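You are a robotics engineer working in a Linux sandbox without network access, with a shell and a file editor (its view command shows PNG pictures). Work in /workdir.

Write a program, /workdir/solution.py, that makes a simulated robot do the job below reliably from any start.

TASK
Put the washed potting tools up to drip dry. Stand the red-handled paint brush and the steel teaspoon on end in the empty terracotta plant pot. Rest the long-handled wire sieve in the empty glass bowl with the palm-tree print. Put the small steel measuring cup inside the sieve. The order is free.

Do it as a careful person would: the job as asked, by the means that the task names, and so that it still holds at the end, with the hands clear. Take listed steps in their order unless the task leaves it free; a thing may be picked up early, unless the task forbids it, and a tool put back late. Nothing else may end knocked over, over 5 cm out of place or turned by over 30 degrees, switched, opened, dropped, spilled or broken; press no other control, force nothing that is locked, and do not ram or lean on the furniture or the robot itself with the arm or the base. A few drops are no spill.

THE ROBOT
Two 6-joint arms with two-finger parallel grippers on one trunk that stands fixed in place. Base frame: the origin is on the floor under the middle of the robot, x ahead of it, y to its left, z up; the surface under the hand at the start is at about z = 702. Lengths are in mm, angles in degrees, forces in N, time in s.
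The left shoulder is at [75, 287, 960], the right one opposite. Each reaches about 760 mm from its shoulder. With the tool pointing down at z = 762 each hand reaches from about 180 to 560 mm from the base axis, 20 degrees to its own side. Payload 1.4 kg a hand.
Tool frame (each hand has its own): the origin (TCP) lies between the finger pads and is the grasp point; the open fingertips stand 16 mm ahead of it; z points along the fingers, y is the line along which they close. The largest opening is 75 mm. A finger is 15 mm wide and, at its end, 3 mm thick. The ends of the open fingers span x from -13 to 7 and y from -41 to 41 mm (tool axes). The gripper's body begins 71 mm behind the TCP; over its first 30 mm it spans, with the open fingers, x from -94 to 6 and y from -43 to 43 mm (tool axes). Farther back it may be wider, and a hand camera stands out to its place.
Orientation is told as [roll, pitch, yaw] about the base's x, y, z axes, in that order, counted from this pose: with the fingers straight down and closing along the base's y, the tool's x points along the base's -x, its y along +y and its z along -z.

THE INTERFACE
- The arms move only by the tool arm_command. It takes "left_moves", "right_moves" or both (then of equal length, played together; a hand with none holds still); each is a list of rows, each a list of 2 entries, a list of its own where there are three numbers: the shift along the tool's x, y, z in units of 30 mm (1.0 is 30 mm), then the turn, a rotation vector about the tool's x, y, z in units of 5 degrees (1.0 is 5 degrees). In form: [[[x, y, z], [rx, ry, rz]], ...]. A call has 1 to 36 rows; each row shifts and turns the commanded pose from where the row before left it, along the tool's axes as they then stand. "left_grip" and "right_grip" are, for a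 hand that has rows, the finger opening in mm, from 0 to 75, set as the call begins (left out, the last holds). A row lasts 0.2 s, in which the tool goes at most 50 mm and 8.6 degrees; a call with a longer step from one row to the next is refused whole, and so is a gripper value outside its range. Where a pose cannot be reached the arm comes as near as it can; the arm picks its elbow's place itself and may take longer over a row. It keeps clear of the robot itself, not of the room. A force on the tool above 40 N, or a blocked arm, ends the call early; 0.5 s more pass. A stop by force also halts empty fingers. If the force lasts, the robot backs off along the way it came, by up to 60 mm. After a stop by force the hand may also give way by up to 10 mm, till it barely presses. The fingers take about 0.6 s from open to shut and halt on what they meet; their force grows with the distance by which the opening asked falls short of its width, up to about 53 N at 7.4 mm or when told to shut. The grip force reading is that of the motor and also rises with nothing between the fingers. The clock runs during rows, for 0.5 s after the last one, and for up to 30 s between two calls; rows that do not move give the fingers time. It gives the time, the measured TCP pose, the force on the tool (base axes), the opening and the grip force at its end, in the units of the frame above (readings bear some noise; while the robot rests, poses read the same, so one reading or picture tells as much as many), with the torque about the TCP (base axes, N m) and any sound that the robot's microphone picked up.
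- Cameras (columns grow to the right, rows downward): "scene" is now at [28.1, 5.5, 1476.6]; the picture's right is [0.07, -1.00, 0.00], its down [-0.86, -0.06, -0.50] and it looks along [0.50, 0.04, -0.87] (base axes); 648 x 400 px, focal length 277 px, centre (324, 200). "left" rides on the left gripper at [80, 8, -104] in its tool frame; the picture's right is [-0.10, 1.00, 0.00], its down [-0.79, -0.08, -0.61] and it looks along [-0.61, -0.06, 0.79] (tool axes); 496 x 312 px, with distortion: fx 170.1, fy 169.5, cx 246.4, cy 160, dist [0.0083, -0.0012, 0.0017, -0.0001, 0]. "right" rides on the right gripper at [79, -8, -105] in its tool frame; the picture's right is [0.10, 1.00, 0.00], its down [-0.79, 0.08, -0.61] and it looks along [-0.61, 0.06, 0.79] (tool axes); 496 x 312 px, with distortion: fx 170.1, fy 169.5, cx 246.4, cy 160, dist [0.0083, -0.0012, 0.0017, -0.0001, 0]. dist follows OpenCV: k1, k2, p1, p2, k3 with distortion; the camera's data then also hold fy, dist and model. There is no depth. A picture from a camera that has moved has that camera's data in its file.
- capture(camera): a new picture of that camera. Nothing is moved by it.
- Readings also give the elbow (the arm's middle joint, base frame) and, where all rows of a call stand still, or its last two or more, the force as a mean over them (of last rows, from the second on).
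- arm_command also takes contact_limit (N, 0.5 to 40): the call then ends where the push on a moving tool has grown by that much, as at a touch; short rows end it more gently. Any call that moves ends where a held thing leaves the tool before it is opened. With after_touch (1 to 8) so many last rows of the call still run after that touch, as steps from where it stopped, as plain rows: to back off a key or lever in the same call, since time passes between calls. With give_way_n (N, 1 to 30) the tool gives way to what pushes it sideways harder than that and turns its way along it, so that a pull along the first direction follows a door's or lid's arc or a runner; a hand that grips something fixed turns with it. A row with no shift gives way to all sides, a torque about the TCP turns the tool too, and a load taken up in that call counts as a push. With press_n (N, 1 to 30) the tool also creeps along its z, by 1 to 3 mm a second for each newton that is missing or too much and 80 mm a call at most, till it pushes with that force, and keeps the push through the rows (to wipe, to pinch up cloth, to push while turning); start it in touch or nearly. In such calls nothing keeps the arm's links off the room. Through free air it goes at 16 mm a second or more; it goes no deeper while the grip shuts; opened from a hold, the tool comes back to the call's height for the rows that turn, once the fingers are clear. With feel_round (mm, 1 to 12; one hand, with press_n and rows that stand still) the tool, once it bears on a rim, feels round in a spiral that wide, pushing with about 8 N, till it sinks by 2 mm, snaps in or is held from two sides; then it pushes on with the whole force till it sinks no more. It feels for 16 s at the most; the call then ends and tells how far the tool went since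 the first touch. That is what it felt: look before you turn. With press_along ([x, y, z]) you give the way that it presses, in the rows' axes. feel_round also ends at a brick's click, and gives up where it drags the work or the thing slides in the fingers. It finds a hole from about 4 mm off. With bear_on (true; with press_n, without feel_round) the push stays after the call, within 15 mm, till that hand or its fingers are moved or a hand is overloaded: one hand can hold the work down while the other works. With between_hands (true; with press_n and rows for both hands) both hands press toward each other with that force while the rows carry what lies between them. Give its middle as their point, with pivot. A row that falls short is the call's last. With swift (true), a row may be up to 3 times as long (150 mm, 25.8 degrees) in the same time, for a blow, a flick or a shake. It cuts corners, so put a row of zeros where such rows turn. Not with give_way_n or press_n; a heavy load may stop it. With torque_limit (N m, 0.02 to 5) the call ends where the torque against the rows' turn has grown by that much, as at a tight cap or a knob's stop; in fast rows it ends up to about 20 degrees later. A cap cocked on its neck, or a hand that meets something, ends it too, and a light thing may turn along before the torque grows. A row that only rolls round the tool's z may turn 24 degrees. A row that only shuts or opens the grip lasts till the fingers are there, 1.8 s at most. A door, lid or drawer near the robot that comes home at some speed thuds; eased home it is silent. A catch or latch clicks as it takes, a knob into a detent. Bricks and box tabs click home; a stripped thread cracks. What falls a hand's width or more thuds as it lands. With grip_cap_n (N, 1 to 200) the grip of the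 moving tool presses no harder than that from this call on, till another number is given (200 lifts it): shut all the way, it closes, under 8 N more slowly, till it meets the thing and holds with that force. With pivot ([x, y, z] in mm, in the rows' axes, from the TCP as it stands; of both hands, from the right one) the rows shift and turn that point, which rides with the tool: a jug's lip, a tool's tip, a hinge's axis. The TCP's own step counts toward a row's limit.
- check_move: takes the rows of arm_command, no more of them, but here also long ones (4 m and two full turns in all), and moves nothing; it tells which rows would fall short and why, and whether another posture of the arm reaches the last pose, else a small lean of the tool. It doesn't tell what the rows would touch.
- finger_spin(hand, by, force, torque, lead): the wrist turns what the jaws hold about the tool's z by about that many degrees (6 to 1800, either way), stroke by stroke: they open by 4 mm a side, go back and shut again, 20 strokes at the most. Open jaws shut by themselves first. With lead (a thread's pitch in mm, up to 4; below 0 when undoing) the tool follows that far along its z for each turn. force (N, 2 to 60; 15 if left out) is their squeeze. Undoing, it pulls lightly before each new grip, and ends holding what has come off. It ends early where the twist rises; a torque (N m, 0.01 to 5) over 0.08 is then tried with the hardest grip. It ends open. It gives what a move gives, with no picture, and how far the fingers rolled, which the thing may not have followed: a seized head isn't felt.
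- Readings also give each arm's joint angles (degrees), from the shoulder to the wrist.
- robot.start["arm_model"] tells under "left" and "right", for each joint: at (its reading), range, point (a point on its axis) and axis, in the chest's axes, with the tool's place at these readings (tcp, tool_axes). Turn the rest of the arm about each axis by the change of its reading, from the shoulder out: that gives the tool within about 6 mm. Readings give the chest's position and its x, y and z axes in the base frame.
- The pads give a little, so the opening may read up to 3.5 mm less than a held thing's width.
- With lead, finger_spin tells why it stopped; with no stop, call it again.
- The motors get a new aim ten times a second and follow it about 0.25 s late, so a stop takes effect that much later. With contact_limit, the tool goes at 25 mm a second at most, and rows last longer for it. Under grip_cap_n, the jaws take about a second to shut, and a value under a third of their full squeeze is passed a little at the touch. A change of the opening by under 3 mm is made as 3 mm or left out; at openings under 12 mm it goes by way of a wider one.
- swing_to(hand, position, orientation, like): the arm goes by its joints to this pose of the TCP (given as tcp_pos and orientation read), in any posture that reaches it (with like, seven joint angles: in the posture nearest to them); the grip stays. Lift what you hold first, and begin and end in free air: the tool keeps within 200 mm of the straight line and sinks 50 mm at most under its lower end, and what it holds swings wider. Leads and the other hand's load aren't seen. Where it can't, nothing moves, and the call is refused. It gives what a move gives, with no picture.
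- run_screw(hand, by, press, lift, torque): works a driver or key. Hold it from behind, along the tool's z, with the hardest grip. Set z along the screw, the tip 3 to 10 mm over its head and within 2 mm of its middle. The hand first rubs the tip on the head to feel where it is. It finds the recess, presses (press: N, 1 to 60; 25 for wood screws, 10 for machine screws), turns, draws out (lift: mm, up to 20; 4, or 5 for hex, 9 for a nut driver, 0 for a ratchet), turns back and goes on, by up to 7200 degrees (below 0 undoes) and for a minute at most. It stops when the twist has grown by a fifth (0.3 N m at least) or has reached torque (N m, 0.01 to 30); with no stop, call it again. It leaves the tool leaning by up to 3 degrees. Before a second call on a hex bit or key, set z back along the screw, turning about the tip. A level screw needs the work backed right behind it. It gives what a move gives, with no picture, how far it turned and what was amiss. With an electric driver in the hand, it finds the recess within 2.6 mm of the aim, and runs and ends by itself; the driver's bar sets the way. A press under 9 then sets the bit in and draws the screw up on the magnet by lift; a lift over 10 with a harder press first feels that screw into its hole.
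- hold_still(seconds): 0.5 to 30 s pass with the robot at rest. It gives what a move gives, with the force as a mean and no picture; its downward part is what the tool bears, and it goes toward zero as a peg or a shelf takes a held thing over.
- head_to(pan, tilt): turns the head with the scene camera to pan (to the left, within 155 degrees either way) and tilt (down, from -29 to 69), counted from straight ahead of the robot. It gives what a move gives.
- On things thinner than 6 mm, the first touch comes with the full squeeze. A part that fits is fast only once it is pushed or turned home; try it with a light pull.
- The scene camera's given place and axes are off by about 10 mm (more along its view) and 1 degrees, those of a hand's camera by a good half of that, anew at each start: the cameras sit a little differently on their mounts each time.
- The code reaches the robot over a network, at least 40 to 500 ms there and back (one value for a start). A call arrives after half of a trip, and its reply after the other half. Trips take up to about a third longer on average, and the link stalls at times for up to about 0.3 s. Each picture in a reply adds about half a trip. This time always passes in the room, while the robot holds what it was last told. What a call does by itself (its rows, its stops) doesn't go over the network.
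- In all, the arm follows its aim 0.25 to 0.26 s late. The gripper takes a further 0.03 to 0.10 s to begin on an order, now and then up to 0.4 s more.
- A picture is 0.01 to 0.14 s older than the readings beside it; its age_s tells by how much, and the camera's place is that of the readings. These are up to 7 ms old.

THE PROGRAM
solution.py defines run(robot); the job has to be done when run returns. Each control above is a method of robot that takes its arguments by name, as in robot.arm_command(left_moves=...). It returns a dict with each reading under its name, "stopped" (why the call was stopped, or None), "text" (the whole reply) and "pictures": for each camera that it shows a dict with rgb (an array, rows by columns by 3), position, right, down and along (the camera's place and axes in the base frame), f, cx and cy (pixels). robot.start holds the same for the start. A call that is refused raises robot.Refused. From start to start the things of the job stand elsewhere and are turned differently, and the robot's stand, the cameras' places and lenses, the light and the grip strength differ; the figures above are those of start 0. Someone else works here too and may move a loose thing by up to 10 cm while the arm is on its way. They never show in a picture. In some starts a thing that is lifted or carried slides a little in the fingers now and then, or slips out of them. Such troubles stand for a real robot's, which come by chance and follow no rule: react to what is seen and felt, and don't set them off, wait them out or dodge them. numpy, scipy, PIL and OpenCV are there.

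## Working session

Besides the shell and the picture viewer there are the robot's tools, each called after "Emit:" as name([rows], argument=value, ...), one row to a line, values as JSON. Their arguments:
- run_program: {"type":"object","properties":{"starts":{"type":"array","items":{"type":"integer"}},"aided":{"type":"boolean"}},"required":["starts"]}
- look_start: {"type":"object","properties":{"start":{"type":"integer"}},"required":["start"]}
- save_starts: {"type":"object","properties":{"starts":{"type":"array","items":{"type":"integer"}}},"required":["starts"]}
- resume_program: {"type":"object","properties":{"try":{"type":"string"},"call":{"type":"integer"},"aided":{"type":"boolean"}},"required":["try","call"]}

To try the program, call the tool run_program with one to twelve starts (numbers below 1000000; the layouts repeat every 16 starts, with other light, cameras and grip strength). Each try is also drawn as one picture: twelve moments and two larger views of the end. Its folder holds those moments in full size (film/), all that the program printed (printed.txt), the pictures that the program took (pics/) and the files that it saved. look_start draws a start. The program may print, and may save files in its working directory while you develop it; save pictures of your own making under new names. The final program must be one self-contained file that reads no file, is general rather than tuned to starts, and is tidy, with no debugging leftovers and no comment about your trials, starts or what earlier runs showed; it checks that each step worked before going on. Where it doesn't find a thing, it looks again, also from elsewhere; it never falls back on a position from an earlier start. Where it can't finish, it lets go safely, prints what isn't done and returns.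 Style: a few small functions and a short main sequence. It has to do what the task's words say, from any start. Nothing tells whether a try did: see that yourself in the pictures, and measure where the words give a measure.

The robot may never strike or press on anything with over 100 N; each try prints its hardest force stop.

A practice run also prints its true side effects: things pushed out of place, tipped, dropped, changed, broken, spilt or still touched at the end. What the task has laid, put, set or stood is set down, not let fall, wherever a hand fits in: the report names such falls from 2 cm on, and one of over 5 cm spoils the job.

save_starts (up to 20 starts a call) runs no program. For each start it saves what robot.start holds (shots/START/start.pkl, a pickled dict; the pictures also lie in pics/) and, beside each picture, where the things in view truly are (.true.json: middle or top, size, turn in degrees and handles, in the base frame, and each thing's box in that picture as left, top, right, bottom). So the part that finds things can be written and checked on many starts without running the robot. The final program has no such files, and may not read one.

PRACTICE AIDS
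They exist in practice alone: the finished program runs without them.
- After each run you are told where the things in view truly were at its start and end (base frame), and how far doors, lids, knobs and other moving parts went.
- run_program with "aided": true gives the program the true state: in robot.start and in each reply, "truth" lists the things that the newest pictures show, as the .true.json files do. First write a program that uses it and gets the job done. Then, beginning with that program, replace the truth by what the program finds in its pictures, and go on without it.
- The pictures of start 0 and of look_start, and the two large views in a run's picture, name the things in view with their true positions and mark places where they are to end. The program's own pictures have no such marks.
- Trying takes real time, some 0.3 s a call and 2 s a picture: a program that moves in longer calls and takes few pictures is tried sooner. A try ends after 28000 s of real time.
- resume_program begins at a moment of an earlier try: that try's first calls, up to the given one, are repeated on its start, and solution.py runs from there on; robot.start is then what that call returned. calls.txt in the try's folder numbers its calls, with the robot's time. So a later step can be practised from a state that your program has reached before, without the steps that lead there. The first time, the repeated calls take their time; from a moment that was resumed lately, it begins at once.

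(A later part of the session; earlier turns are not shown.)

```bash
cd /workdir && ls && ls src dev && cat build.sh && wc -l src/*.py && diff <(cat src_v6/[a-f]_*.py) <(cat src/[a-f]_*.py)
```

```text
__pycache__
build.sh
dev
pics
runs
shots
show_truth.py
solution.py
src
src_v1
src_v2
src_v3
src_v4
src_v5
src_v6
start0
dev:
ba.py
cache_16.pkl
cache_17.pkl
cache_18.pkl
cache_19.pkl
cache_20.pkl
cache_21.pkl
cache_22.pkl
cache_23.pkl
cache_24.pkl
cache_25.pkl
cache_26.pkl
cache_27.pkl
cal2.py
collect.py
cover.py
cover2.py
cover3.py
cover4.py
cover5.py
cover6.py
droptest.py
ds.py
explore1.py
explore2.py
falses.py
final_v1.py
final_v2.py
fitmodel.py
geo.py
handstat.py
handstat2.py
hooks.py
kin.py
lg.sh
load2.py
m027.png
m117.png
m117b.png
m117c.png
mont.py
mont2.py
old_a.py
old_b.py
over.py
raketest.py
replay.py
resumetest.py
selfcol.py
selfcol2.py
showfit.py
showv.py
sparetest.py
spoonend.py
spoonpot.py
spoonpot2.py
spoontab.py
summ.sh
t1.py
t2.py
t3.py
t4.py
t5.py
t6.py
tfind.py
tplan.py
tracks.py
ttop.py
ttop2.py
ttop3.py
tune.py
tves.py
tves2.py
tves3.py
tves4.py
vcue.py
view_obj.py

src:
a_base.py
b_cam.py
c_things.py
d_arm.py
e_plan.py
f_main.py
#!/bin/bash
cd /workdir
if [ "$1" = dev ]; then cat src/[a-f]_*.py dev/hooks.py > solution.py; else cat src/[a-f]_*.py > solution.py; fi
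python -m py_compile solution.py && wc -l solution.py
  159 src/a_base.py
  154 src/b_cam.py
  295 src/c_things.py
  117 src/d_arm.py
  185 src/e_plan.py
  338 src/f_main.py
 1248 total
10a11
> from functools import partial
376c377
<         self.widths, self.opening = widths, widths[1] + 20
---
>         self.spots, self.widths, self.opening = spots[0], widths, widths[1] + 20
575,576c576,579
<     """Fits a held thing, which may have slid or swung between the fingers."""
<     return fit_near(thing, views, tool, tool @ hold, (2.5, 2, 1.5, 4, 4, 2), 0.01)
---
>     """Fits a held thing, which may have slid or swung between the fingers.  The old hold stands if
>     the thing shows too faintly, as steel does in front of steel."""
>     found, quality = fit_near(thing, views, tool, tool @ hold, (2.5, 2, 1.5, 4, 4, 2), 0.01)
>     return found if quality > 0.7 * thing.least else tool @ hold, quality
680,681c683,684
<     def lower_to(self, goal):
<         """Comes down onto the pose in ever shorter stages."""
---
>     def lower_to(self, goal, slope=Z):
>         """Comes down onto the pose in ever shorter stages; slope is the way back for each mm up."""
684c687
<             self.creep(raised(goal, heights))
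---
>             self.creep(pose(np.outer(heights, slope)) @ goal)
764c767,768
<         self.solid = Relief(other.points() for other in others)
---
>         self.others = np.concatenate([other.points() for other in others])
>         self.solid = Relief([self.others])
767a772
>         self.skipped = [other for other in things[:things.index(thing)] if other.vessel and not other.done]
773a779,788
>     def reach_cost(self, link, tools):
>         """The cost of how near the arm is to its limits, in each pose and a little above it."""
>         spare = np.minimum(link.solve(tools)[1], link.solve(raised(tools, 60))[1] + 3)
>         return np.where(spare > 1, 8 / (np.abs(spare) + 2), self.NO_WAY)
> 
>     def bounds_cost(self, skin):
>         """The cost of how near the hand is to the table, the robot and the clutter, by its points."""
>         barred = ((skin[..., 2] < TABLE + np.where(self.body, 10, -4)) | (skin[..., 0] < TRUNK)).any(1)
>         return 0.4 * self.clutter.crowding(skin) + self.NO_WAY * barred
> 
777,778c792
<         barred = ((skin[..., 2] < TABLE + np.where(self.body, 10, -4)) | (skin[..., 0] < TRUNK)).any(1)
<         return self.CROWDING_COST[self.solid.crowding(skin)] + 0.4 * self.clutter.crowding(skin) + self.NO_WAY * barred
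---
>         return self.CROWDING_COST[self.solid.crowding(skin)] + self.bounds_cost(skin)
790,791c804
<         spare = np.minimum(link.solve(tools[some])[1], link.solve(raised(tools[some], 60))[1] + 3)
<         cost[some] += np.where(spare > 1, 8 / (np.abs(spare) + 2), self.NO_WAY)
---
>         cost[some] += self.reach_cost(link, tools[some])
810a824,825
>         for other in self.skipped:  # the handle should leave room to fetch it
>             cost += 500 / (length((place(poses @ self.thing.grips[0].spots[-1]) - place(other.pose))[:, :2]) + 20)
849a865,896
>     def pushed(self, contact):
>         """About where a flat thing ends if it is pushed along the x of a frame at its side."""
>         along = self.thing.skin[:, 0]
>         pivot = along.mean() - along.var() / (contact[0, 3] - along.mean())
>         turn = np.degrees(75 * contact[1, 0] / (contact[0, 3] - pivot))
>         return self.thing.pose @ pose(pivot * X, turn * Z) @ pose(-pivot * X)
> 
>     def strokes(self, contact):
>         """The tool's poses at the start and end (two rows) of strokes that make that push with the
>         shut fingertips, and their costs.  Leaning, the fingers may reach under a rim."""
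>         veer, lean, roll = combinations((-30, 0, 30), (0, 15, 30, 45), range(0, 360, 30))
>         start, skin = self.thing.pose @ contact, gripper_skin(0)
>         tools = start @ turned(Z, veer) @ turned(Y, lean) @ turned(Z, roll) @ DOWN @ pose((3, 0, -16))
>         tools = raised(tools, TABLE - moved(tools, skin)[..., 2].min(1))
>         tools = np.array([tools, pose(place(self.pushed(contact) @ contact) - place(start)) @ tools])
>         hands = moved(tools, skin)
>         room = cKDTree(self.others).query(hands, distance_upper_bound=25)[0].min((0, 2)).clip(1, 25)
>         return tools, lean / 30 + 50 / room + self.NO_WAY * (room < 9) + np.maximum(*map(self.bounds_cost, hands))
> 
>     def rake(self, arms):
>         """The best stroke that brings a flat thing to where it can be taken: cost, stroke (in the
>         thing's frame) and arm."""
>         ways = []
>         for grip, side in itertools.product(self.thing.grips, (90, -90)):
>             for contact in grip.spots @ turned(Z, side) @ pose(-grip.opening / 2 * X):
>                 then = min(self.cheapest(arm.link, (self.pushed(contact)[None], [0]), self.grasps)[0] for arm in arms)
>                 tools, cost = self.strokes(contact)
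>                 for arm in arms:
>                     total = then + cost + self.reach_cost(arm.link, tools).max(0)
>                     ways.append((total.min(), inverse(self.thing.pose) @ tools[:, total.argmin()], arm))
>         return min(ways, key=lambda way: way[0])
> 
1019,1020c1066,1067
<         """The pose to bring a thing to, the grasp, the arm, and whether that pose is in its vessel.
<         It is first set down somewhere handier if no usual grasp suits both its place and its vessel."""
---
>         """The next step for a thing, if there is one.  It is first set down somewhere handier if no
>         usual grasp suits both its place and its vessel, and first raked out if no grasp has room."""
1031c1078,1082
<         return (*way[1:], way is direct) if way[0] < planner.NO_WAY else None
---
>         if way[0] < planner.NO_WAY:
>             return partial(self.put_away, thing, *way[1:], way is direct)
>         if thing.skin[:, 2].max() < 20:
>             cost, stroke, arm = planner.rake(self.arms)
>             return partial(self.rake, thing, stroke, arm) if cost < planner.NO_WAY else None
1033,1036c1084,1088
<     def reach_for(self, arm, thing, grasp):
<         """Brings the open fingers round the thing, after a look from close by."""
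<         arm.grip(thing.grip.opening)
<         self.travel(arm, raised(thing.pose @ grasp, 60), 50)
---
>     def approach(self, arm, thing, tool, opening):
>         """Brings the hand over a pose near the thing, and looks from there that all is still in place."""
>         thing.tries += 1
>         arm.grip(opening)
>         self.travel(arm, tool, 50)
1038c1090
<         shift = self.track(thing, views)
---
>         self.track(thing, views)
1040c1092,1112
<         if shift > SHIFTED or self.planner(thing).blocked(thing.pose @ grasp):
---
>         if thing.in_doubt:
>             raise Stopped(f"the {thing.name} is not where it was")
> 
>     def rake(self, thing, stroke, arm):
>         """Draws a thing along the table with the shut fingertips, which go in and out aslant."""
>         axis = (thing.pose @ stroke[0])[:3, 2]
>         slope = axis / axis[2]
>         self.approach(arm, thing, pose(100 * slope) @ thing.pose @ stroke[0], 0)
>         if any(other.in_doubt for other in self.things):
>             raise Stopped("things are not where they were")
>         stroke, thing.in_doubt = raised(thing.pose @ stroke, -3), True
>         try:
>             arm.lower_to(stroke[0], slope)
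>             arm.creep(stroke)
>         finally:
>             arm.creep(pose(np.outer((10, 50, 100), slope)) @ arm.tool())
> 
>     def reach_for(self, arm, thing, grasp):
>         """Brings the open fingers round the thing."""
>         self.approach(arm, thing, raised(thing.pose @ grasp, 60), thing.grip.opening)
>         if self.planner(thing).blocked(thing.pose @ grasp):
1134d1205
<         thing.tries += 1
1148,1149c1219,1220
<     def next_move(self):
<         """The first utensil that can be moved now and the plan for it, if there is one."""
---
>     def next_step(self):
>         """The next step for the first utensil that can be moved now, if there is one."""
1153,1155c1224,1226
<                 plan = self.plan(thing)
<                 if plan:
<                     return thing, *plan
---
>                 step = self.plan(thing)
>                 if step:
>                     return step
1169,1171c1240,1242
<             move = bench.next_move()
<             if move:
<                 bench.put_away(*move)
---
>             step = bench.next_step()
>             if step:
>                 step()
```

```bash
cd /workdir && cat src/a_base.py src/d_arm.py src/e_plan.py
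```

```text
"""Puts the potting tools up to dry: brush and teaspoon on end in the plant pot, the sieve in
the palm-print bowl and the measuring cup in the sieve.

The cameras and arms are first calibrated on the grain of the table.  Things are found by fitting
their outlines to several pictures.  Then one utensil at a time is planned for, moved and looked
for again, till each is seen in its vessel.

Lengths are in mm and angles in degrees.  Poses are 4 x 4 matrices, mostly stacks of them."""
import itertools
from contextlib import suppress
from functools import partial

import cv2
import numpy as np
from scipy.optimize import least_squares
from scipy.spatial import cKDTree
from scipy.spatial.transform import Rotation

TABLE = 702.0
TRUNK = 185.0  # the gripper has to stay ahead of this to clear the robot's body
SIDE = {"left": 1, "right": -1}
X, Y, Z = np.eye(3)
DOWN = np.diag([-1.0, 1.0, -1.0, 1.0])  # the tool with its fingers straight down


# ------------------------------------------------------------------ geometry

def pose(shift=(0, 0, 0), turn=(0, 0, 0)):
    """The pose with this shift and this rotation vector."""
    shift, turn = np.broadcast_arrays(shift, np.radians(turn))
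    T = np.tile(np.eye(4), shift.shape[:-1] + (1, 1))
    T[..., :3, :3] = Rotation.from_rotvec(turn.reshape(-1, 3).copy()).as_matrix().reshape(turn.shape + (3,))
    T[..., :3, 3] = shift
    return T


def turned(axis, angle):
    return pose(turn=np.multiply.outer(angle, axis))


def raised(T, height):
    return pose(np.multiply.outer(height, Z)) @ T


def framed(origin, axes):
    T = pose(origin)
    T[:3, :3] = Rotation.from_matrix(np.transpose(axes)).as_matrix()
    return T


def inverse(T):
    return np.linalg.inv(T)


def place(T):
    return T[..., :3, 3]


def turn_of(T):
    turn = Rotation.from_matrix(T[..., :3, :3].reshape(-1, 3, 3)).as_rotvec(degrees=True)
    return turn.reshape(T.shape[:-2] + (3,))


def moved(T, points):
    return points @ np.swapaxes(T[..., :3, :3], -1, -2) + T[..., None, :3, 3]


def heading(v):
    return np.degrees(np.arctan2(v[..., 1], v[..., 0]))


def length(v):
    return np.linalg.norm(v, axis=-1)


def combinations(*values):
    """One array for each list of values, together running through all their combinations."""
    return np.array(list(itertools.product(*values)), float).T


def block(x, y, z):
    return combinations(x, y, z).T


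def strung(corners, step):
    """Evenly spaced rows along the straight lines through the given rows."""
    corners = np.array(corners, float)
    run = np.r_[0, np.cumsum(length(np.diff(corners, axis=0)))]
    along = np.linspace(0, run[-1], int(run[-1] / step) + 2)
    return np.transpose([np.interp(along, run, column) for column in corners.T])


def ring(radius, z, count):
    angle = np.linspace(0, 2 * np.pi, count, endpoint=False)
    return np.c_[radius * np.cos(angle), radius * np.sin(angle), np.full(count, z)]


class Linkage:
    """The kinematics of one arm, with the errors of its readings."""
    JOINTS = [0, 1, 3, 4, 5, 6]  # those of the seven readings that change

    def __init__(self, start, hand):
        model, chest = start["arm_model"][hand], framed(start["chest position"], start["chest axes"])
        self.at, self.range, points, axes = (
            np.array(model[key], float)[self.JOINTS] for key in ("at", "range", "point", "axis"))
        self.points = moved(chest, points)
        self.shoulder = self.points[0]
        self.axes = axes @ chest[:3, :3].T / length(axes)[:, None]
        self.tool = chest @ framed(model["tcp"], model["tool_axes"])
        self.errors = np.zeros(15)  # joint zeros, shift of the base, the camera on its mount

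    def frames(self, q):
        """How far each link has moved since the start, at these joint angles."""
        steps = pose(self.points) @ pose(turn=(q - self.at)[..., None] * self.axes) @ pose(-self.points)
        return np.stack(list(itertools.accumulate(np.moveaxis(steps, -3, 0), np.matmul)), -3)

    def read(self, q):
        """The tool's pose as the robot reads it."""
        return self.frames(q)[..., -1, :, :] @ self.tool

    def true(self, q):
        """The tool's pose as it really is."""
        return pose(self.errors[6:9]) @ self.read(q + self.errors[:6])

    def joints(self, q):
        """Where the joints are, and their axes."""
        frames = pose(self.errors[6:9]) @ self.frames(q + self.errors[:6])
        turn = frames[..., :3, :3]
        return (turn @ self.points[..., None])[..., 0] + place(frames), (turn @ self.axes[..., None])[..., 0]

    def solve(self, goal):
        """Joint angles (elbow up) for true tool poses, and the degrees that each posture has to
        spare.  Those are below zero where the pose is out of reach and only come near."""
        square = np.array([0, 0, 90, 0, 90, 0]) - self.errors[:6]  # forearm and tool straight ahead
        points, axes = self.joints(square)
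        points[4, 2] = points[5, 2]  # where the last two axes cross
        motion = goal @ inverse(self.true(square))
        wrist = moved(motion, points[4:5])[..., 0, :] - points[0]
        yaw = heading(wrist)
        rest = (turned(Z, -yaw) @ motion)[..., :3, :3]
        pitch = np.arctan2(-rest[..., 2, 0], rest[..., 0, 0])
        cant = np.arcsin(rest[..., 1, 0].clip(-1, 1))
        roll = np.arctan2(-rest[..., 1, 2], rest[..., 1, 1])
        post, upper, fore, hand = np.diff(points[:5], axis=0) @ [1, 0, -1j]  # in the arm's plane
        span = length(wrist[..., :2]) - 1j * wrist[..., 2] - post - hand * np.exp(1j * pitch)
        fold = (abs(span) ** 2 - abs(upper) ** 2 - abs(fore) ** 2) / (2 * abs(upper * fore))
        elbow = np.arccos(fold.clip(-1, 0.985)) - np.angle(fore / upper)
        shoulder = np.angle(span / (upper + fore * np.exp(1j * elbow)))
        angles = np.stack([np.radians(yaw), shoulder, elbow, pitch - shoulder - elbow, cant, roll], -1)
        q = square + np.degrees(angles) * axes.sum(1).round()
        spare = np.minimum(q - self.range[:, 0], self.range[:, 1] - q).min(-1)
        return q.clip(*(self.range + [1, -1]).T), np.minimum(spare - 1, (0.985 - fold) * 100)

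    def posture(self, goal):
        """Joint angles that bring the tool to the goal's place, turned as nearly right as can be."""
        for _ in range(5):
            q = self.solve(goal)[0]
            goal = pose(place(goal) - place(self.true(q))) @ self.true(q)
        return q


# ------------------------------------------------------------------ arms

def gripper(opening):
    """The gripper's convex parts, each by its two end faces, in the tool's frame."""
    half = opening / 2
    fingers = [np.r_[block((-13, 7), (s * half, s * (half + 3)), (16,)),
                     block((-82, 7), (s * half, s * (half + 27)), (-60,))] for s in (1, -1)]
    others = [((-94, 6), (-48, 48), (-62, -101)), ((-76, -12), (-32, 32), (-101, -260)),
              ((-12, 70), (-10, 10), (-100, -125)), ((66, 98), (-22, 22), (-95, -128))]
    return fingers + [np.r_[block(x, y, z[:1]), block(x, y, z[1:])] for x, y, z in others]


def gripper_skin(opening):
    """Points all over the gripper."""
    rows = []
    for part in gripper(opening):
        for face in strung(part.reshape(2, 12), 24).reshape(-1, 4, 3):
            rows.append(strung(face[[0, 1, 3, 2, 0]], 12) if length(face[0] - face[3]) > 30 else face)
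    return np.concatenate(rows)


class Stopped(Exception):
    """A step did not work; the text says why."""


class Arm:
    """Moves one arm through joint postures and keeps track of where it is and was sent."""
    PARKED = np.array([-50.0, 0, 100, 80, 90, 0])

    def __init__(self, robot, hand):
        self.robot, self.hand, self.link = robot, hand, Linkage(robot.start, hand)
        self.note(robot.start)
        self.sent, self.slipped = self.q, False

    def note(self, reply):
        self.q = np.array(reply[self.hand + "_joint angles"])[Linkage.JOINTS]
        self.width = reply[self.hand + "_gripper_width"]

    def tool(self):
        return self.link.true(self.q)

    def command(self, rows, **options):
        """Sends one call, and raises Stopped unless it ran to its end."""
        try:
            reply = self.robot.arm_command(**{self.hand + "_moves": rows.tolist()}, **options)
        except self.robot.Refused as refusal:
            reply = {**self.robot.hold_still(seconds=0.5), "stopped": str(refusal)}
        self.note(reply)
        self.slipped = "left the tool" in (reply["stopped"] or "")
        if reply["stopped"] or "out of reach" in reply["text"]:
            self.sent = self.q
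            raise Stopped(reply["stopped"] or "the arm fell short")

    def follow(self, postures, pace=1.0):
        """Goes through the postures, easing in and out."""
        path = strung(np.vstack([self.sent, postures]), 0.1)
        tools = self.link.read(path)
        steps = inverse(tools[:-1]) @ tools[1:]
        effort = np.r_[0, np.cumsum(np.maximum(length(place(steps)) / 30, length(turn_of(steps)) / 6))] / pace
        clock = np.linspace(0, 1, int(effort[-1] * 1.3) + 3)
        eased = effort[-1] * (clock - 0.045 * np.sin(2 * np.pi * clock))
        tools = self.link.read(np.transpose([np.interp(eased, effort, angles) for angles in path.T]))
        steps = inverse(tools[:-1]) @ tools[1:]
        rows = np.stack([place(steps) / 30, turn_of(steps) / 5], 1)
        self.sent = path[-1]
        for first in range(0, len(rows), 36):
            self.command(rows[first:first + 36])

    def creep(self, tools):
        """Goes slowly through the poses, making up for the sag and friction that the arm shows now."""
        self.follow(self.link.posture(tools) + np.clip(self.sent - self.q, -5, 5), pace=0.4)

    def lower_to(self, goal, slope=Z):
        """Comes down onto the pose in ever shorter stages; slope is the way back for each mm up."""
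        top = max(place(self.tool())[2] - place(goal)[2], 30)
        for heights in (np.linspace(top, 25, 8)[1:], [12], [5], [0]):
            self.creep(pose(np.outer(heights, slope)) @ goal)

    def let_go(self, opening):
        """Opens the fingers and draws them back and up."""
        self.grip(opening)
        back = np.linspace(10, 35, 4)
        self.creep(raised(self.tool() @ pose(np.outer(-back, Z)), 0.7 * back))

    def grip(self, opening):
        self.command(np.zeros((4, 2, 3)), **{self.hand + "_grip": opening})

    def bodies(self):
        """The convex parts of the arm, as far as they can hide things from a camera."""
        points = self.link.joints(self.q)[0]
        ball = np.r_[ring(55, 0, 8), ring(35, 45, 4), ring(35, -45, 4)]
        links = [np.r_[points[i] + ball, points[j] + ball] for i, j in ((1, 2), (2, 3), (3, 4), (4, 5))]
        return [moved(self.tool(), part) for part in gripper(self.width)] + links

    def look(self):
        """A view from the hand's camera, without the hand itself."""
        view = View(self.robot.capture(camera=self.hand)["pictures"][self.hand], self.hand, self.q)
        view.pose = hand_camera(self.link, self.q, view.given)
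        for part in self.bodies()[:3]:
            view.hide(part)
        for image in view.cues.values():
            image[int(0.76 * len(image)):] = np.nan
        return view

    def lookout(self, spot, roll, lean, cant):
        """A tool pose well over the things from which the hand's camera sees the spot."""
        side, spot = SIDE[self.hand], np.array(spot)
        tool = (turned(Z, heading(spot - self.link.shoulder)) @ turned(X, side * cant) @ turned(Y, -lean)
                @ DOWN @ turned(Z, side * roll))
        eye, sight = moved(tool, np.array([[80, 0, -104], [-0.22, 0, 1]]))
        tool[:3, 3] = spot - eye + sight * (TABLE + 190 + eye[2] - spot[2]) / sight[2]
        outward = np.r_[(place(tool) - self.link.shoulder)[:2], 0]
        tool[:3, 3] += outward * (np.clip(length(outward), 230, 440 + 2 * lean) / length(outward) - 1)
        tool[0, 3] += max(TRUNK - moved(tool, gripper_skin(self.width))[:, 0].min(), 0)
        return tool


# ------------------------------------------------------------------ planning

class Relief:
    """The heights of what stands on the table, swollen by several margins."""
    LOW, SIZE, STEP, MARGINS = np.array([0, -900]), (400, 600), 3, (3, 6, 9, 15, 24)

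    def __init__(self, point_sets):
        points, top = np.concatenate([np.zeros((1, 3)), *point_sets]), np.zeros(self.SIZE, np.float32)
        np.maximum.at(top, self.cells(points), points[:, 2])
        disks = [cv2.getStructuringElement(cv2.MORPH_ELLIPSE, (2 * m // self.STEP + 1,) * 2) for m in self.MARGINS]
        self.tops = np.stack([cv2.dilate(top, disk) + m for disk, m in zip(disks, self.MARGINS)], -1)

    def cells(self, points):
        cells = ((points[..., :2] - self.LOW) / self.STEP).astype(int).clip(0, np.subtract(self.SIZE, 1))
        return cells[..., 0], cells[..., 1]

    def crowding(self, points):
        """For each set of points, how many of the margins it breaks (5: it all but touches)."""
        return (points[..., 2:] < self.tops[self.cells(points)]).any(-2).sum(-1)

    def overlap(self, points):
        """For each set of points, how far it sinks into the relief."""
        return (self.tops[self.cells(points)][..., 0] - points[..., 2]).max(-1).clip(0)

    def buries(self, points):
        """Whether a good part of the points lies inside the relief."""
        return np.mean(points[:, 2] < self.tops[self.cells(points)][:, 0]) > 0.25


class Planner:
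    """Chooses how to hold a thing and how to set it down, by reach and by room."""
    NO_WAY = 30
    CROWDING_COST = np.array([0, 0.2, 0.7, 1.5, 3, NO_WAY])

    def __init__(self, thing, things, clutter):
        others = [other for other in things if other is not thing]
        mates = [other for other in others if (other.done or other.lost) and other.vessel is thing.vessel]
        at_goal = [thing.vessel, thing.vessel.vessel, *mates]
        self.thing, self.clutter, self.skin = thing, clutter, gripper_skin(thing.grip.opening)
        self.others = np.concatenate([other.points() for other in others])
        self.solid = Relief([self.others])
        self.mates = Relief(other.points() for other in mates)
        self.beside = Relief(other.points() for other in others if other not in at_goal)
        self.waiting = Relief(other.points() + 300 * Z for other in others if other.vessel and not other.done)
        self.skipped = [other for other in things[:things.index(thing)] if other.vessel and not other.done]
        self.places = [place(other.pose) for other in others]
        self.body = self.skin[:, 2] < -55
        tools, cost = thing.grip.tools, thing.grip.cost
        behind_tips = moved(thing.pose @ tools, self.skin[self.skin[:, 2] < -15])
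        self.grasps = tools, cost + self.NO_WAY * (Relief([thing.points()]).crowding(behind_tips) > 3)

    def reach_cost(self, link, tools):
        """The cost of how near the arm is to its limits, in each pose and a little above it."""
        spare = np.minimum(link.solve(tools)[1], link.solve(raised(tools, 60))[1] + 3)
        return np.where(spare > 1, 8 / (np.abs(spare) + 2), self.NO_WAY)

    def bounds_cost(self, skin):
        """The cost of how near the hand is to the table, the robot and the clutter, by its points."""
        barred = ((skin[..., 2] < TABLE + np.where(self.body, 10, -4)) | (skin[..., 0] < TRUNK)).any(1)
        return 0.4 * self.clutter.crowding(skin) + self.NO_WAY * barred

    def room_cost(self, tools):
        """The cost of how near the hand is to anything else, in each pose."""
        skin = moved(tools, self.skin)
        return self.CROWDING_COST[self.solid.crowding(skin)] + self.bounds_cost(skin)

    def blocked(self, tool):
        """Whether the hand would run well into another thing."""
        return self.solid.overlap(moved(tool, self.skin)) > 12

    def costs(self, link, poses, grasps):
        """The cost of holding the thing in each pose (rows) with each grasp (columns); poses and
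        grasps come with costs of their own.  Pairs far worse than the best are left infinite."""
        tools = (poses[0][:, None] @ grasps[0]).reshape(-1, 4, 4)
        cost, full = np.add.outer(poses[1], grasps[1]).ravel(), np.full(len(tools), np.inf)
        some = np.flatnonzero(cost < self.NO_WAY)
        cost[some] += self.reach_cost(link, tools[some])
        order = np.argsort(cost)
        for first in range(0, min(np.sum(cost < self.NO_WAY), 15000), 500):
            batch = order[first:first + 500]
            if cost[batch[0]] > full.min() + 1.5:
                break
            full[batch] = cost[batch] + self.room_cost(tools[batch])
        return full.reshape(len(poses[0]), -1)

    def cheapest(self, link, poses, grasps):
        """The least of those costs, with its pose and grasp."""
        costs = self.costs(link, poses, grasps)
        row, column = np.unravel_index(costs.argmin(), costs.shape)
        return costs[row, column], poses[0][row], grasps[0][column]

    def goals(self):
        """The thing's poses in its vessel."""
        poses, cost = self.thing.vessel.pose @ self.thing.goals[0], self.thing.goals[1]
        skin = moved(poses, self.thing.skin[::5])
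        cost = cost + self.CROWDING_COST[self.beside.crowding(skin)] + 0.2 * self.clutter.crowding(skin)
        for other in self.skipped:  # the handle should leave room to fetch it
            cost += 500 / (length((place(poses @ self.thing.grips[0].spots[-1]) - place(other.pose))[:, :2]) + 20)
        return poses, cost + self.mates.overlap(skin) / 30 + 1.5 * self.waiting.crowding(skin)

    def spots(self):
        """The thing's poses on the table, between its place and the other things."""
        here = place(self.thing.pose)
        spots = np.concatenate([strung([here, there], 40)[:-1] for there in self.places]) * [1, 1, 0]
        poses = (pose(spots)[:, None] @ turned(Z, np.arange(0, 360, 20))).reshape(-1, 4, 4) @ self.thing.laid
        skin = moved(poses, self.thing.skin[::5])
        crowded = self.solid.crowding(skin) + self.clutter.crowding(skin)
        return poses, length(place(poses) - here) / 200 + self.NO_WAY * crowded

    def asides(self):
        """The thing's poses a little to any side, dearer where something still hangs over it."""
        shifts = np.concatenate([ring(radius, 6, 24) for radius in range(0, 130, 10)])
        poses = pose(shifts) @ self.thing.pose
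        return poses, length(shifts) / 20 + self.CROWDING_COST[self.solid.crowding(moved(poses, self.thing.skin[::3]))]

    def layovers(self, links):
        """The poses on the table, with the cost of putting the thing away from there."""
        spots = self.spots()
        onward = [self.costs(link, self.goals(), self.grasps).min(0) for link in links]
        costs = [self.costs(link, spots, (self.grasps[0], then)).min(1) for link, then in zip(links, onward)]
        return spots[0], 4 + np.min(costs, 0)

    def loosened(self, poses, cost):
        """The poses, and dearer ones that are a little higher or more tilted."""
        rise, roll, pitch = combinations((0, 6, 12), (0, -6, 6), (0, -6, 6))
        tilt, pivot = np.c_[roll, pitch, 0 * roll], self.thing.pivot * Z
        poses = raised(poses[:, None] @ pose(pivot, tilt) @ pose(-pivot), rise + length(tilt) / 2)
        return poses.reshape(-1, 4, 4), np.add.outer(cost, rise / 3 + length(tilt) / 2).ravel()

    def move(self, arms, poses):
        """The best way to bring the thing to one of the poses: cost, pose, grasp and arm."""
        ways = []
        for arm in arms:
            picks = self.costs(arm.link, (self.thing.pose[None], [0]), self.grasps)[0]
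            ways.append((*self.cheapest(arm.link, poses, (self.grasps[0], picks)), arm))
        return min(ways, key=lambda way: way[0])

    def pushed(self, contact):
        """About where a flat thing ends if it is pushed along the x of a frame at its side."""
        along = self.thing.skin[:, 0]
        pivot = along.mean() - along.var() / (contact[0, 3] - along.mean())
        turn = np.degrees(75 * contact[1, 0] / (contact[0, 3] - pivot))
        return self.thing.pose @ pose(pivot * X, turn * Z) @ pose(-pivot * X)

    def strokes(self, contact):
        """The tool's poses at the start and end (two rows) of strokes that make that push with the
        shut fingertips, and their costs.  Leaning, the fingers may reach under a rim."""
        veer, lean, roll = combinations((-30, 0, 30), (0, 15, 30, 45), range(0, 360, 30))
        start, skin = self.thing.pose @ contact, gripper_skin(0)
        tools = start @ turned(Z, veer) @ turned(Y, lean) @ turned(Z, roll) @ DOWN @ pose((3, 0, -16))
        tools = raised(tools, TABLE - moved(tools, skin)[..., 2].min(1))
        tools = np.array([tools, pose(place(self.pushed(contact) @ contact) - place(start)) @ tools])
        hands = moved(tools, skin)
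        room = cKDTree(self.others).query(hands, distance_upper_bound=25)[0].min((0, 2)).clip(1, 25)
        return tools, lean / 30 + 50 / room + self.NO_WAY * (room < 9) + np.maximum(*map(self.bounds_cost, hands))

    def rake(self, arms):
        """The best stroke that brings a flat thing to where it can be taken: cost, stroke (in the
        thing's frame) and arm."""
        ways = []
        for grip, side in itertools.product(self.thing.grips, (90, -90)):
            for contact in grip.spots @ turned(Z, side) @ pose(-grip.opening / 2 * X):
                then = min(self.cheapest(arm.link, (self.pushed(contact)[None], [0]), self.grasps)[0] for arm in arms)
                tools, cost = self.strokes(contact)
                for arm in arms:
                    total = then + cost + self.reach_cost(arm.link, tools).max(0)
                    ways.append((total.min(), inverse(self.thing.pose) @ tools[:, total.argmin()], arm))
        return min(ways, key=lambda way: way[0])


def route(link, q, goal, body, relief, floor):
    """Postures that lead up, across and to over the goal, as low as the relief and the floor let
    the body (points in the tool's frame) pass."""
    ends = np.array([link.true(q), goal])
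    lowest = moved(ends, body)[..., 2].min(1)
    for level in np.arange(floor, TABLE + 300, 15):
        rise = np.maximum(level - lowest, 0)
        up = np.vstack([q, link.posture(raised(ends[0], np.linspace(0, rise[0], 8)[1:]))])
        across = np.linspace(up[-1], link.posture(raised(goal, rise[1])), 30)
        points = moved(link.true(across), body)
        if relief.crowding(points).max() == 0 and points[..., 2].min() > floor - 10:
            break
    return np.vstack([up[1:], across[-1]])
```

```bash
cd /workdir && cat src/f_main.py; cat dev/raketest.py; cat dev/lg.sh dev/summ.sh
```

```text
# ------------------------------------------------------------------ the job

# Spots on the table for the left hand to look at, each with the roll, lean and cant of the tool.
LOOKOUTS = [(400, 260, 70, 5, -10), (520, 260, 0, 25, 10), (450, 260, -75, 10, 0),
            (570, 30, -45, 22, -12), (450, 0, 25, 24, 12), (350, 0, 75, 0, -5)]
MOST_TRIES = 12
SHIFTED = 25  # a thing that is found farther than this from its place has been moved
INSIDE = 60  # a thing that is nearer than this to its vessel's middle can only be in it


class Bench:
    """The robot, and what it knows of the table."""

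    def __init__(self, robot):
        self.robot, self.things = robot, models()
        self.arms = [Arm(robot, hand) for hand in SIDE]
        self.head, self.clutter = None, np.zeros((0, 3))

    # Moving about

    def travel(self, arm, goal, height, load=None, hold=None):
        """Brings the tool over the goal, with hand and load at least so high over the table."""
        known = [thing.points() for thing in self.things if thing is not load and thing.pose is not None]
        body = gripper_skin(arm.width)
        if load:
            body = np.r_[body, moved(hold, load.skin[::3])]
        postures = route(arm.link, arm.q, goal, body, Relief(known + [self.clutter]), TABLE + height)
        arm.follow(postures, pace=0.6 if load else 1)

    def park(self, arm):
        if np.abs(arm.q - arm.PARKED).max() > 15:
            self.travel(arm, arm.link.true(arm.PARKED), 160)

    # Looking

    def overview(self):
        """A view from the head, without the arms."""
        view = View(self.robot.capture(camera="scene")["pictures"]["scene"])
        if self.head is not None:
            view.pose = view.given @ self.head
        for arm in self.arms:
            for body in arm.bodies():
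                view.hide(body)
        return view

    def tour(self, arm, lookouts):
        """A view from each of the lookouts."""
        views = []
        for lookout in lookouts:
            with suppress(Stopped):
                self.travel(arm, arm.lookout(*lookout), 160)
            views.append(arm.look())
        self.park(arm)
        return views

    def survey(self):
        """Views of the whole table from the head and from both hands."""
        views = []
        for arm in self.arms:
            views += self.tour(arm, [((x, SIDE[arm.hand] * y, TABLE + 30), *manner) for x, y, *manner in LOOKOUTS])
        return [self.overview()] + views

    def get_ready(self):
        """Calibrates the arms and cameras and finds the things."""
        self.robot.head_to(pan=0, tilt=57)
        views = self.survey()
        head, matches = calibrate(views, {arm.hand: arm.link for arm in self.arms})
        if np.median(matches) < 20:
            raise Stopped("the views of the table do not agree")
        for thing in self.things:
            thing.pose, quality = search_table(thing, views)
            thing.in_doubt = quality < thing.least
        clutter = find_clutter(views)
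        known = cKDTree(np.concatenate([thing.points()[:, :2] for thing in self.things]))
        self.head, self.clutter = head, clutter[known.query(clutter[:, :2])[0] > 25]

    def sighting(self, form, views, *region):
        """The quality (0 if it isn't credible) of a model's best fit on the table, the model and its pose."""
        found, quality = search_table(form, views, *region)
        room = form.off_vessel(found) > INSIDE and not Relief([self.clutter]).buries(moved(found, form.skin))
        return quality * (room and quality > form.least), form, found

    def locate(self, thing, views, *region):
        """Finds a thing on the table, in its vessel or else fallen over; tells whether it was seen."""
        (quality, form, found), done = self.sighting(thing.upright, views, *region), False
        if thing.done or thing.off_vessel(thing.pose) < 150:
            inside, quality_inside = search_vessel(form, views)
            if quality_inside > max(quality, 0.13):
                quality, found, done = quality_inside, inside, True
        if form.fallen and not (quality or thing.done):
            fits = [self.sighting(fallen, views, *region) for fallen in form.fallen]
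            quality, form, found = max(fits, key=lambda fit: fit[0])
        if quality:
            self.things[self.things.index(thing)] = form
            form.pose, form.done, form.tries, form.in_doubt, form.lost = found, done, thing.tries, False, False
        return quality > 0

    def inspect(self, doubted):
        """Looks closely at where a thing was, and all over the table if it is not there."""
        spot = (doubted.points().min(0) + doubted.points().max(0)) / 2
        arm = min(self.arms, key=lambda arm: length(spot - arm.link.shoulder))
        lean = np.clip((length((spot - arm.link.shoulder)[:2]) - 380) / 7, 0, 25)
        views = self.tour(arm, [(spot, roll, lean, -roll / 6) for roll in (60, 0, -60)])
        views.insert(0, self.overview())
        nearby = [thing for thing in self.things if thing is doubted or length((place(thing.pose) - spot)[:2]) < 90]
        seen = [thing for thing in nearby if self.locate(thing, views, place(thing.pose), 160)]
        if doubted not in seen and not doubted.done and not self.locate(doubted, self.survey()):
            doubted.done = doubted.off_vessel(doubted.pose) < INSIDE  # let go in there, and nowhere else now
            doubted.lost = not doubted.done
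        doubted.in_doubt = False

    def track(self, thing, views):
        """Follows a thing that may have been shifted; gives how far, and infinity if it is gone."""
        found, quality = nudge(thing, views, thing.pose)
        elsewhere, quality_there = search_level(thing, views, thing.pose, 130)
        if quality_there > 1.3 * max(quality, showing(thing, views)[0], thing.least):
            found, quality = elsewhere, quality_there
        if quality > thing.least:
            shift, thing.pose = length(moved(found, thing.skin) - thing.points()).max(), found
        else:
            shift = np.inf if missing(thing, views) else 0
        thing.in_doubt |= shift > SHIFTED
        return shift

    def watch(self, views, *excepted):
        """Follows those things on the table that do not show where they were, nor are covered."""
        for thing in reversed(self.things):
            if thing.done:
                views[0].hide(thing.points())
            elif not (thing.lost or thing in excepted) and missing(thing, views[:1]):
                self.track(thing, views)

    def take_stock(self):
        """With the hands out of the way, makes sure where everything is."""
        for arm in self.arms:
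            self.park(arm)
        if self.head is None:
            self.get_ready()
        view = self.overview()
        for thing in reversed(self.things):
            thing.in_doubt |= not thing.lost and missing(thing, [view])
            if thing.done and not thing.in_doubt:
                view.hide(thing.points())
        for thing in reversed(self.things):
            if thing.in_doubt:
                self.inspect(thing)

    # Handling

    def planner(self, thing):
        return Planner(thing, self.things, Relief([self.clutter]))

    def plan(self, thing):
        """The next step for a thing, if there is one.  It is first set down somewhere handier if no
        usual grasp suits both its place and its vessel, and first raked out if no grasp has room."""
        thing.grip = thing.grips[0]
        planner = self.planner(thing)
        way = direct = (np.inf,) if thing.toppled else planner.move(self.arms, planner.goals())
        if direct[0] > 7:
            spots = planner.spots() if thing.toppled else planner.layovers([arm.link for arm in self.arms])
            for grip in thing.grips:
                thing.grip = grip
                way = min(direct, self.planner(thing).move(self.arms, spots), key=lambda way: way[0])
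                if way[0] < planner.NO_WAY:
                    break
        if way[0] < planner.NO_WAY:
            return partial(self.put_away, thing, *way[1:], way is direct)
        if thing.skin[:, 2].max() < 20:
            cost, stroke, arm = planner.rake(self.arms)
            return partial(self.rake, thing, stroke, arm) if cost < planner.NO_WAY else None

    def approach(self, arm, thing, tool, opening):
        """Brings the hand over a pose near the thing, and looks from there that all is still in place."""
        thing.tries += 1
        arm.grip(opening)
        self.travel(arm, tool, 50)
        views = [self.overview(), arm.look()]
        self.track(thing, views)
        self.watch(views, thing)
        if thing.in_doubt:
            raise Stopped(f"the {thing.name} is not where it was")

    def rake(self, thing, stroke, arm):
        """Draws a thing along the table with the shut fingertips, which go in and out aslant."""
        axis = (thing.pose @ stroke[0])[:3, 2]
        slope = axis / axis[2]
        self.approach(arm, thing, pose(100 * slope) @ thing.pose @ stroke[0], 0)
        if any(other.in_doubt for other in self.things):
            raise Stopped("things are not where they were")
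        stroke, thing.in_doubt = raised(thing.pose @ stroke, -3), True
        try:
            arm.lower_to(stroke[0], slope)
            arm.creep(stroke)
        finally:
            arm.creep(pose(np.outer((10, 50, 100), slope)) @ arm.tool())

    def reach_for(self, arm, thing, grasp):
        """Brings the open fingers round the thing."""
        self.approach(arm, thing, raised(thing.pose @ grasp, 60), thing.grip.opening)
        if self.planner(thing).blocked(thing.pose @ grasp):
            raise Stopped("things are not where they were")
        arm.lower_to(raised(thing.pose @ grasp, -thing.dip))

    def take(self, arm, thing, grasp):
        """Shuts the fingers on the thing; gives its pose in the tool's frame."""
        arm.grip(0)
        gone = self.track(thing, [self.overview(), arm.look()]) == np.inf
        hold = inverse(arm.tool()) @ thing.pose
        miss, (thinnest, thickest) = place(hold @ grasp), thing.grip.widths
        if arm.width < thinnest and length(miss) < SHIFTED and not gone:
            thing.dip += 3  # the fingers have shut above it
        if gone or length(miss) > SHIFTED or not thinnest < arm.width < thickest:
            raise Stopped(f"the fingers did not take the {thing.name} properly")
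        return pose(-miss[1] * Y) @ hold

    def draw_out(self, arm, thing, hold):
        """If something hangs over the held thing, first brings it out sideways, just off the table."""
        planner = self.planner(thing)
        if planner.solid.crowding(thing.points()) > 3:
            cost, aside, _ = planner.cheapest(arm.link, planner.asides(), (inverse(hold)[None], [0]))
            if cost < planner.NO_WAY:
                arm.creep(np.array([raised(arm.tool(), 6), aside @ inverse(hold)]))
                thing.pose = raised(aside, -6)

    def look_round(self, arm, thing, hold):
        """Gives how a held thing lies in the hand now, and how far its vessel has been shifted."""
        arm.slipped = arm.width < min(1.5, thing.grip.widths[0])
        if arm.slipped:
            raise Stopped(f"the {thing.name} is no longer in the hand")
        views = [self.overview(), arm.look()]
        found, _ = in_hand(thing, views, arm.tool(), hold)
        for view in views:
            view.hide(moved(found, thing.skin), 5)
        shift = self.track(thing.vessel, views)
        self.watch(views, thing, thing.vessel)
        return inverse(arm.tool()) @ found, shift

    def aim(self, arm, thing, hold, goal, final):
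        """Of the poses like the goal, the one that suits the thing's hold best, if any does."""
        planner = self.planner(thing)
        poses, cost = planner.goals() if final else planner.spots()
        change = inverse(goal) @ poses
        choices = planner.loosened(poses, cost + length(turn_of(change)) / 20 + length(place(change)) / 50)
        cost, best, _ = planner.cheapest(arm.link, choices, (inverse(hold)[None], [0]))
        if final and cost >= planner.NO_WAY:
            raise Stopped(f"the {thing.vessel.name} is out of reach with this hold")
        return best if cost < planner.NO_WAY else goal

    def line_up(self, arm, thing, hold, goal, final):
        """Carries the thing over its goal and aims anew till little changes; gives hold and goal."""
        for _ in range(4):
            tool = goal @ inverse(hold)
            self.travel(arm, tool, 30, thing, hold)
            hold, shift = self.look_round(arm, thing, hold)
            if final and shift == np.inf:
                raise Stopped(f"the {thing.vessel.name} is not where it was")
            goal = self.aim(arm, thing, hold, goal, final)
            change = inverse(tool) @ goal @ inverse(hold)
            if length(place(change)) < SHIFTED and length(turn_of(change)) < 10:
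                break
        self.travel(arm, goal @ inverse(hold), 30, thing, hold)
        return hold, goal

    def put(self, arm, thing, hold, goal, final):
        """Lifts the thing and lowers it onto its goal; once more if the vessel has gone meanwhile."""
        self.travel(arm, raised(arm.tool(), 50), 30, thing, hold)
        hold, _ = self.look_round(arm, thing, hold)
        for _ in range(2):
            hold, goal = self.line_up(arm, thing, hold, goal, final)
            arm.lower_to(goal @ inverse(hold))
            view = self.overview()
            view.hide(moved(goal, thing.skin), 5)
            if not (final and missing(thing.vessel, [view])):
                break

    def put_or_return(self, arm, thing, hold, goal, final):
        """Puts the held thing down; if that fails, on the table near where it came from."""
        try:
            self.draw_out(arm, thing, hold)
            self.put(arm, thing, hold, goal, final)
        except Stopped:
            for _ in range(2):
                with suppress(Stopped):
                    if not arm.slipped:
                        self.put(arm, thing, hold, thing.pose, final=False)
                    break
            raise
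        finally:
            below = pose((place(arm.tool() @ hold) - place(thing.pose)) * [1, 1, 0]) @ thing.pose
            thing.pose = below if arm.slipped else arm.tool() @ hold

    def put_away(self, thing, goal, grasp, arm, final):
        """Moves a thing once; taking stock afterwards shows where it has ended."""
        try:
            self.reach_for(arm, thing, grasp)
            self.put_or_return(arm, thing, self.take(arm, thing, grasp), goal, final)
        except Stopped:
            thing.grip.distrust(grasp)
            raise
        finally:
            thing.in_doubt = True
            arm.let_go(thing.grip.opening)

    def left_over(self):
        return [thing for thing in self.things if thing.vessel and (thing.lost or not thing.done)]

    def next_step(self):
        """The next step for the first utensil that can be moved now, if there is one."""
        for thing in self.left_over():
            vessel_ready = not thing.vessel.lost and thing.vessel not in self.left_over()
            if (vessel_ready or thing.toppled) and not thing.lost and thing.tries < MOST_TRIES:
                step = self.plan(thing)
                if step:
                    return step

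    def seek_lost(self):
        """Looks all over the table once more for what was not found; tells whether any turned up."""
        lost = [thing for thing in self.things if thing.lost]
        views = lost and self.survey()
        return any([self.locate(thing, views) for thing in lost])


def run(robot):
    bench = Bench(robot)
    for _ in range(4 * MOST_TRIES):
        try:
            bench.take_stock()
            step = bench.next_step()
            if step:
                step()
            elif not bench.seek_lost():
                break
        except Stopped as reason:
            print(f"A step failed: {reason}")
    for thing in bench.left_over():
        print(f"Not done: the {thing.name} is not seen in the {thing.vessel.name}.")

def _stage(bench, thing, rnd):
    """Pushes a flat thing to where no usual grasp has room."""
    thing.grip = thing.grips[0]; p = bench.planner(thing); tree = cKDTree(p.others); skin = gripper_skin(0); ways = []
    along = thing.skin[:, 0]; home = thing.pose
    for x, side, far in itertools.product((-50, -25, -5, 12, 25, 48), (90, -90), range(30, 120, 8)):
        half = np.abs(thing.skin[np.abs(along - x) < 5, 1]).max(); contact = pose((x, 0, 0)) @ turned(Z, side) @ pose((-half - 13, 0, 0))
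        c = 12 if thing.name == 'teaspoon' else 22; pivot = c - along.var() / (x - c + .1); turn = np.degrees((far - 8) * contact[1, 0] / (x - pivot))
        if abs(turn) > 50: continue
        after = home @ pose(pivot * X, turn * Z) @ pose(-pivot * X); pts = moved(after, thing.skin)
        if tree.query(pts)[0].min() < 10 or p.clutter.crowding(pts): continue
        gap = min(cKDTree(v.points()[:, :2]).query(pts[:, :2])[0].mean() for v in bench.things[:2])
        ways.append((gap + 12 * rnd.random(), contact, after, far))
    for gap, contact, after, far in sorted(ways, key=lambda w: w[0])[:25]:
        veer, lean, roll = combinations((150, 180, 210), (0, 15, 30, 45), range(0, 360, 30)); start = home @ contact
        tools = start @ turned(Z, veer) @ turned(Y, lean) @ turned(Z, roll) @ DOWN @ pose((3, 0, -16))
        tools = raised(tools, TABLE - moved(tools, skin)[..., 2].min(1)); way = place(after @ contact) - place(start)
        tools = np.array([tools, pose(way * far / length(way)) @ tools]); hands = moved(tools, skin)
        room = tree.query(hands, distance_upper_bound=25)[0].min((0, 2)).clip(1, 25)
        cost = lean / 30 + 50 / room + 30 * (room < 12) + np.maximum(*map(p.bounds_cost, hands))
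        for arm in bench.arms:
            total = cost + p.reach_cost(arm.link, tools).max(0)
            if total.min() < 30:
                log('!! STAGE', thing.name, 'gap %.0f' % gap, versus(thing, after)); STATE['thing'] = thing
                bench.rake(thing, inverse(home) @ tools[:, total.argmin()], arm); return True
    log('!! no staging', thing.name)

def _where(bench, thing, word):
    t = STATE['truth']; d = [length(np.subtract(t[TRUE[thing.name]]['centre'], t[TRUE[v.name]]['centre'])[:2]) for v in bench.things[:2]]
    log('!!', word, thing.name, 'pot %.0f bowl %.0f' % tuple(d), versus(thing, thing.pose), 'vessels', [t[TRUE[v.name]]['centre'] for v in bench.things[:2]])

_plain = _run
def _run(robot):
    rnd = np.random.default_rng(int(abs(robot.start['left_tcp_pos'][0]) * 10))
    bench = Bench(robot); bench.take_stock()
    def cycle(thing, n):
        for i in range(n):
            try:
                if not _stage(bench, thing, rnd): return
                bench.take_stock(); _where(bench, thing, 'STAGED'); thing.tries = 0
                if i == n - 1: return
                thing.grip = thing.grips[0]; cost, stroke, arm = bench.planner(thing).rake(bench.arms)
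                if cost >= 30: return
                bench.rake(thing, stroke, arm); bench.take_stock(); _where(bench, thing, 'RAKED')
            except Stopped as e: log('!! failed', e); bench.take_stock()
    cycle(bench.things[5], 2); cycle(bench.things[2], 3)
    globals()['Bench'] = lambda robot: bench
    _plain(robot)
#!/bin/bash
# lg.sh RUN from to [exclude]
cut -c1-190 /workdir/runs/$1/log.txt | sed -E 's/ +/ /g; s/\(.*\) mid/mid/; s/ foot .*//' | awk -v a=$2 -v b=$3 '$1>=a && $1<=b' | grep -vE "${4:-zzzz}"
#!/bin/bash
# one compact block per run
for d in /workdir/runs/$1*; do echo "== $(basename $d) $(tail -1 $d/log.txt)"; grep -E '!!' $d/log.txt | cut -c1-170 | head -${2:-8}
python - $d <<'PY'
import sys,re
L=open(sys.argv[1]+'/log.txt').read().split('\n'); o=[]
for l in L:
    m=re.search(r'^ *(\d+) .* vessel (\w+).*? q([-\d.]+) ',l)
    if m and int(m[1])>33: o.append('%s:%s%s'%(m[1],m[2][:2],m[3][1:]))
print('  vessel',' '.join(o))
print('  end',' '.join(re.sub(r'.* end (\w\w).*tilt (\S+) .*',r'\1 \2',l) for l in L if ' end ' in l and 'pot' not in l and 'bowl' not in l), '| lowered max', max([max(abs(float(x)) for x in re.search(r'lowered \[(.*?)\]',l)[1].split()) for l in L if 'lowered' in l]+[0]), '| F max', max([max(abs(float(x)) for x in re.search(r' F \[(.*?)\]',l)[1].split()) for l in L if ' F [' in l]+[0]))
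PY
done
```

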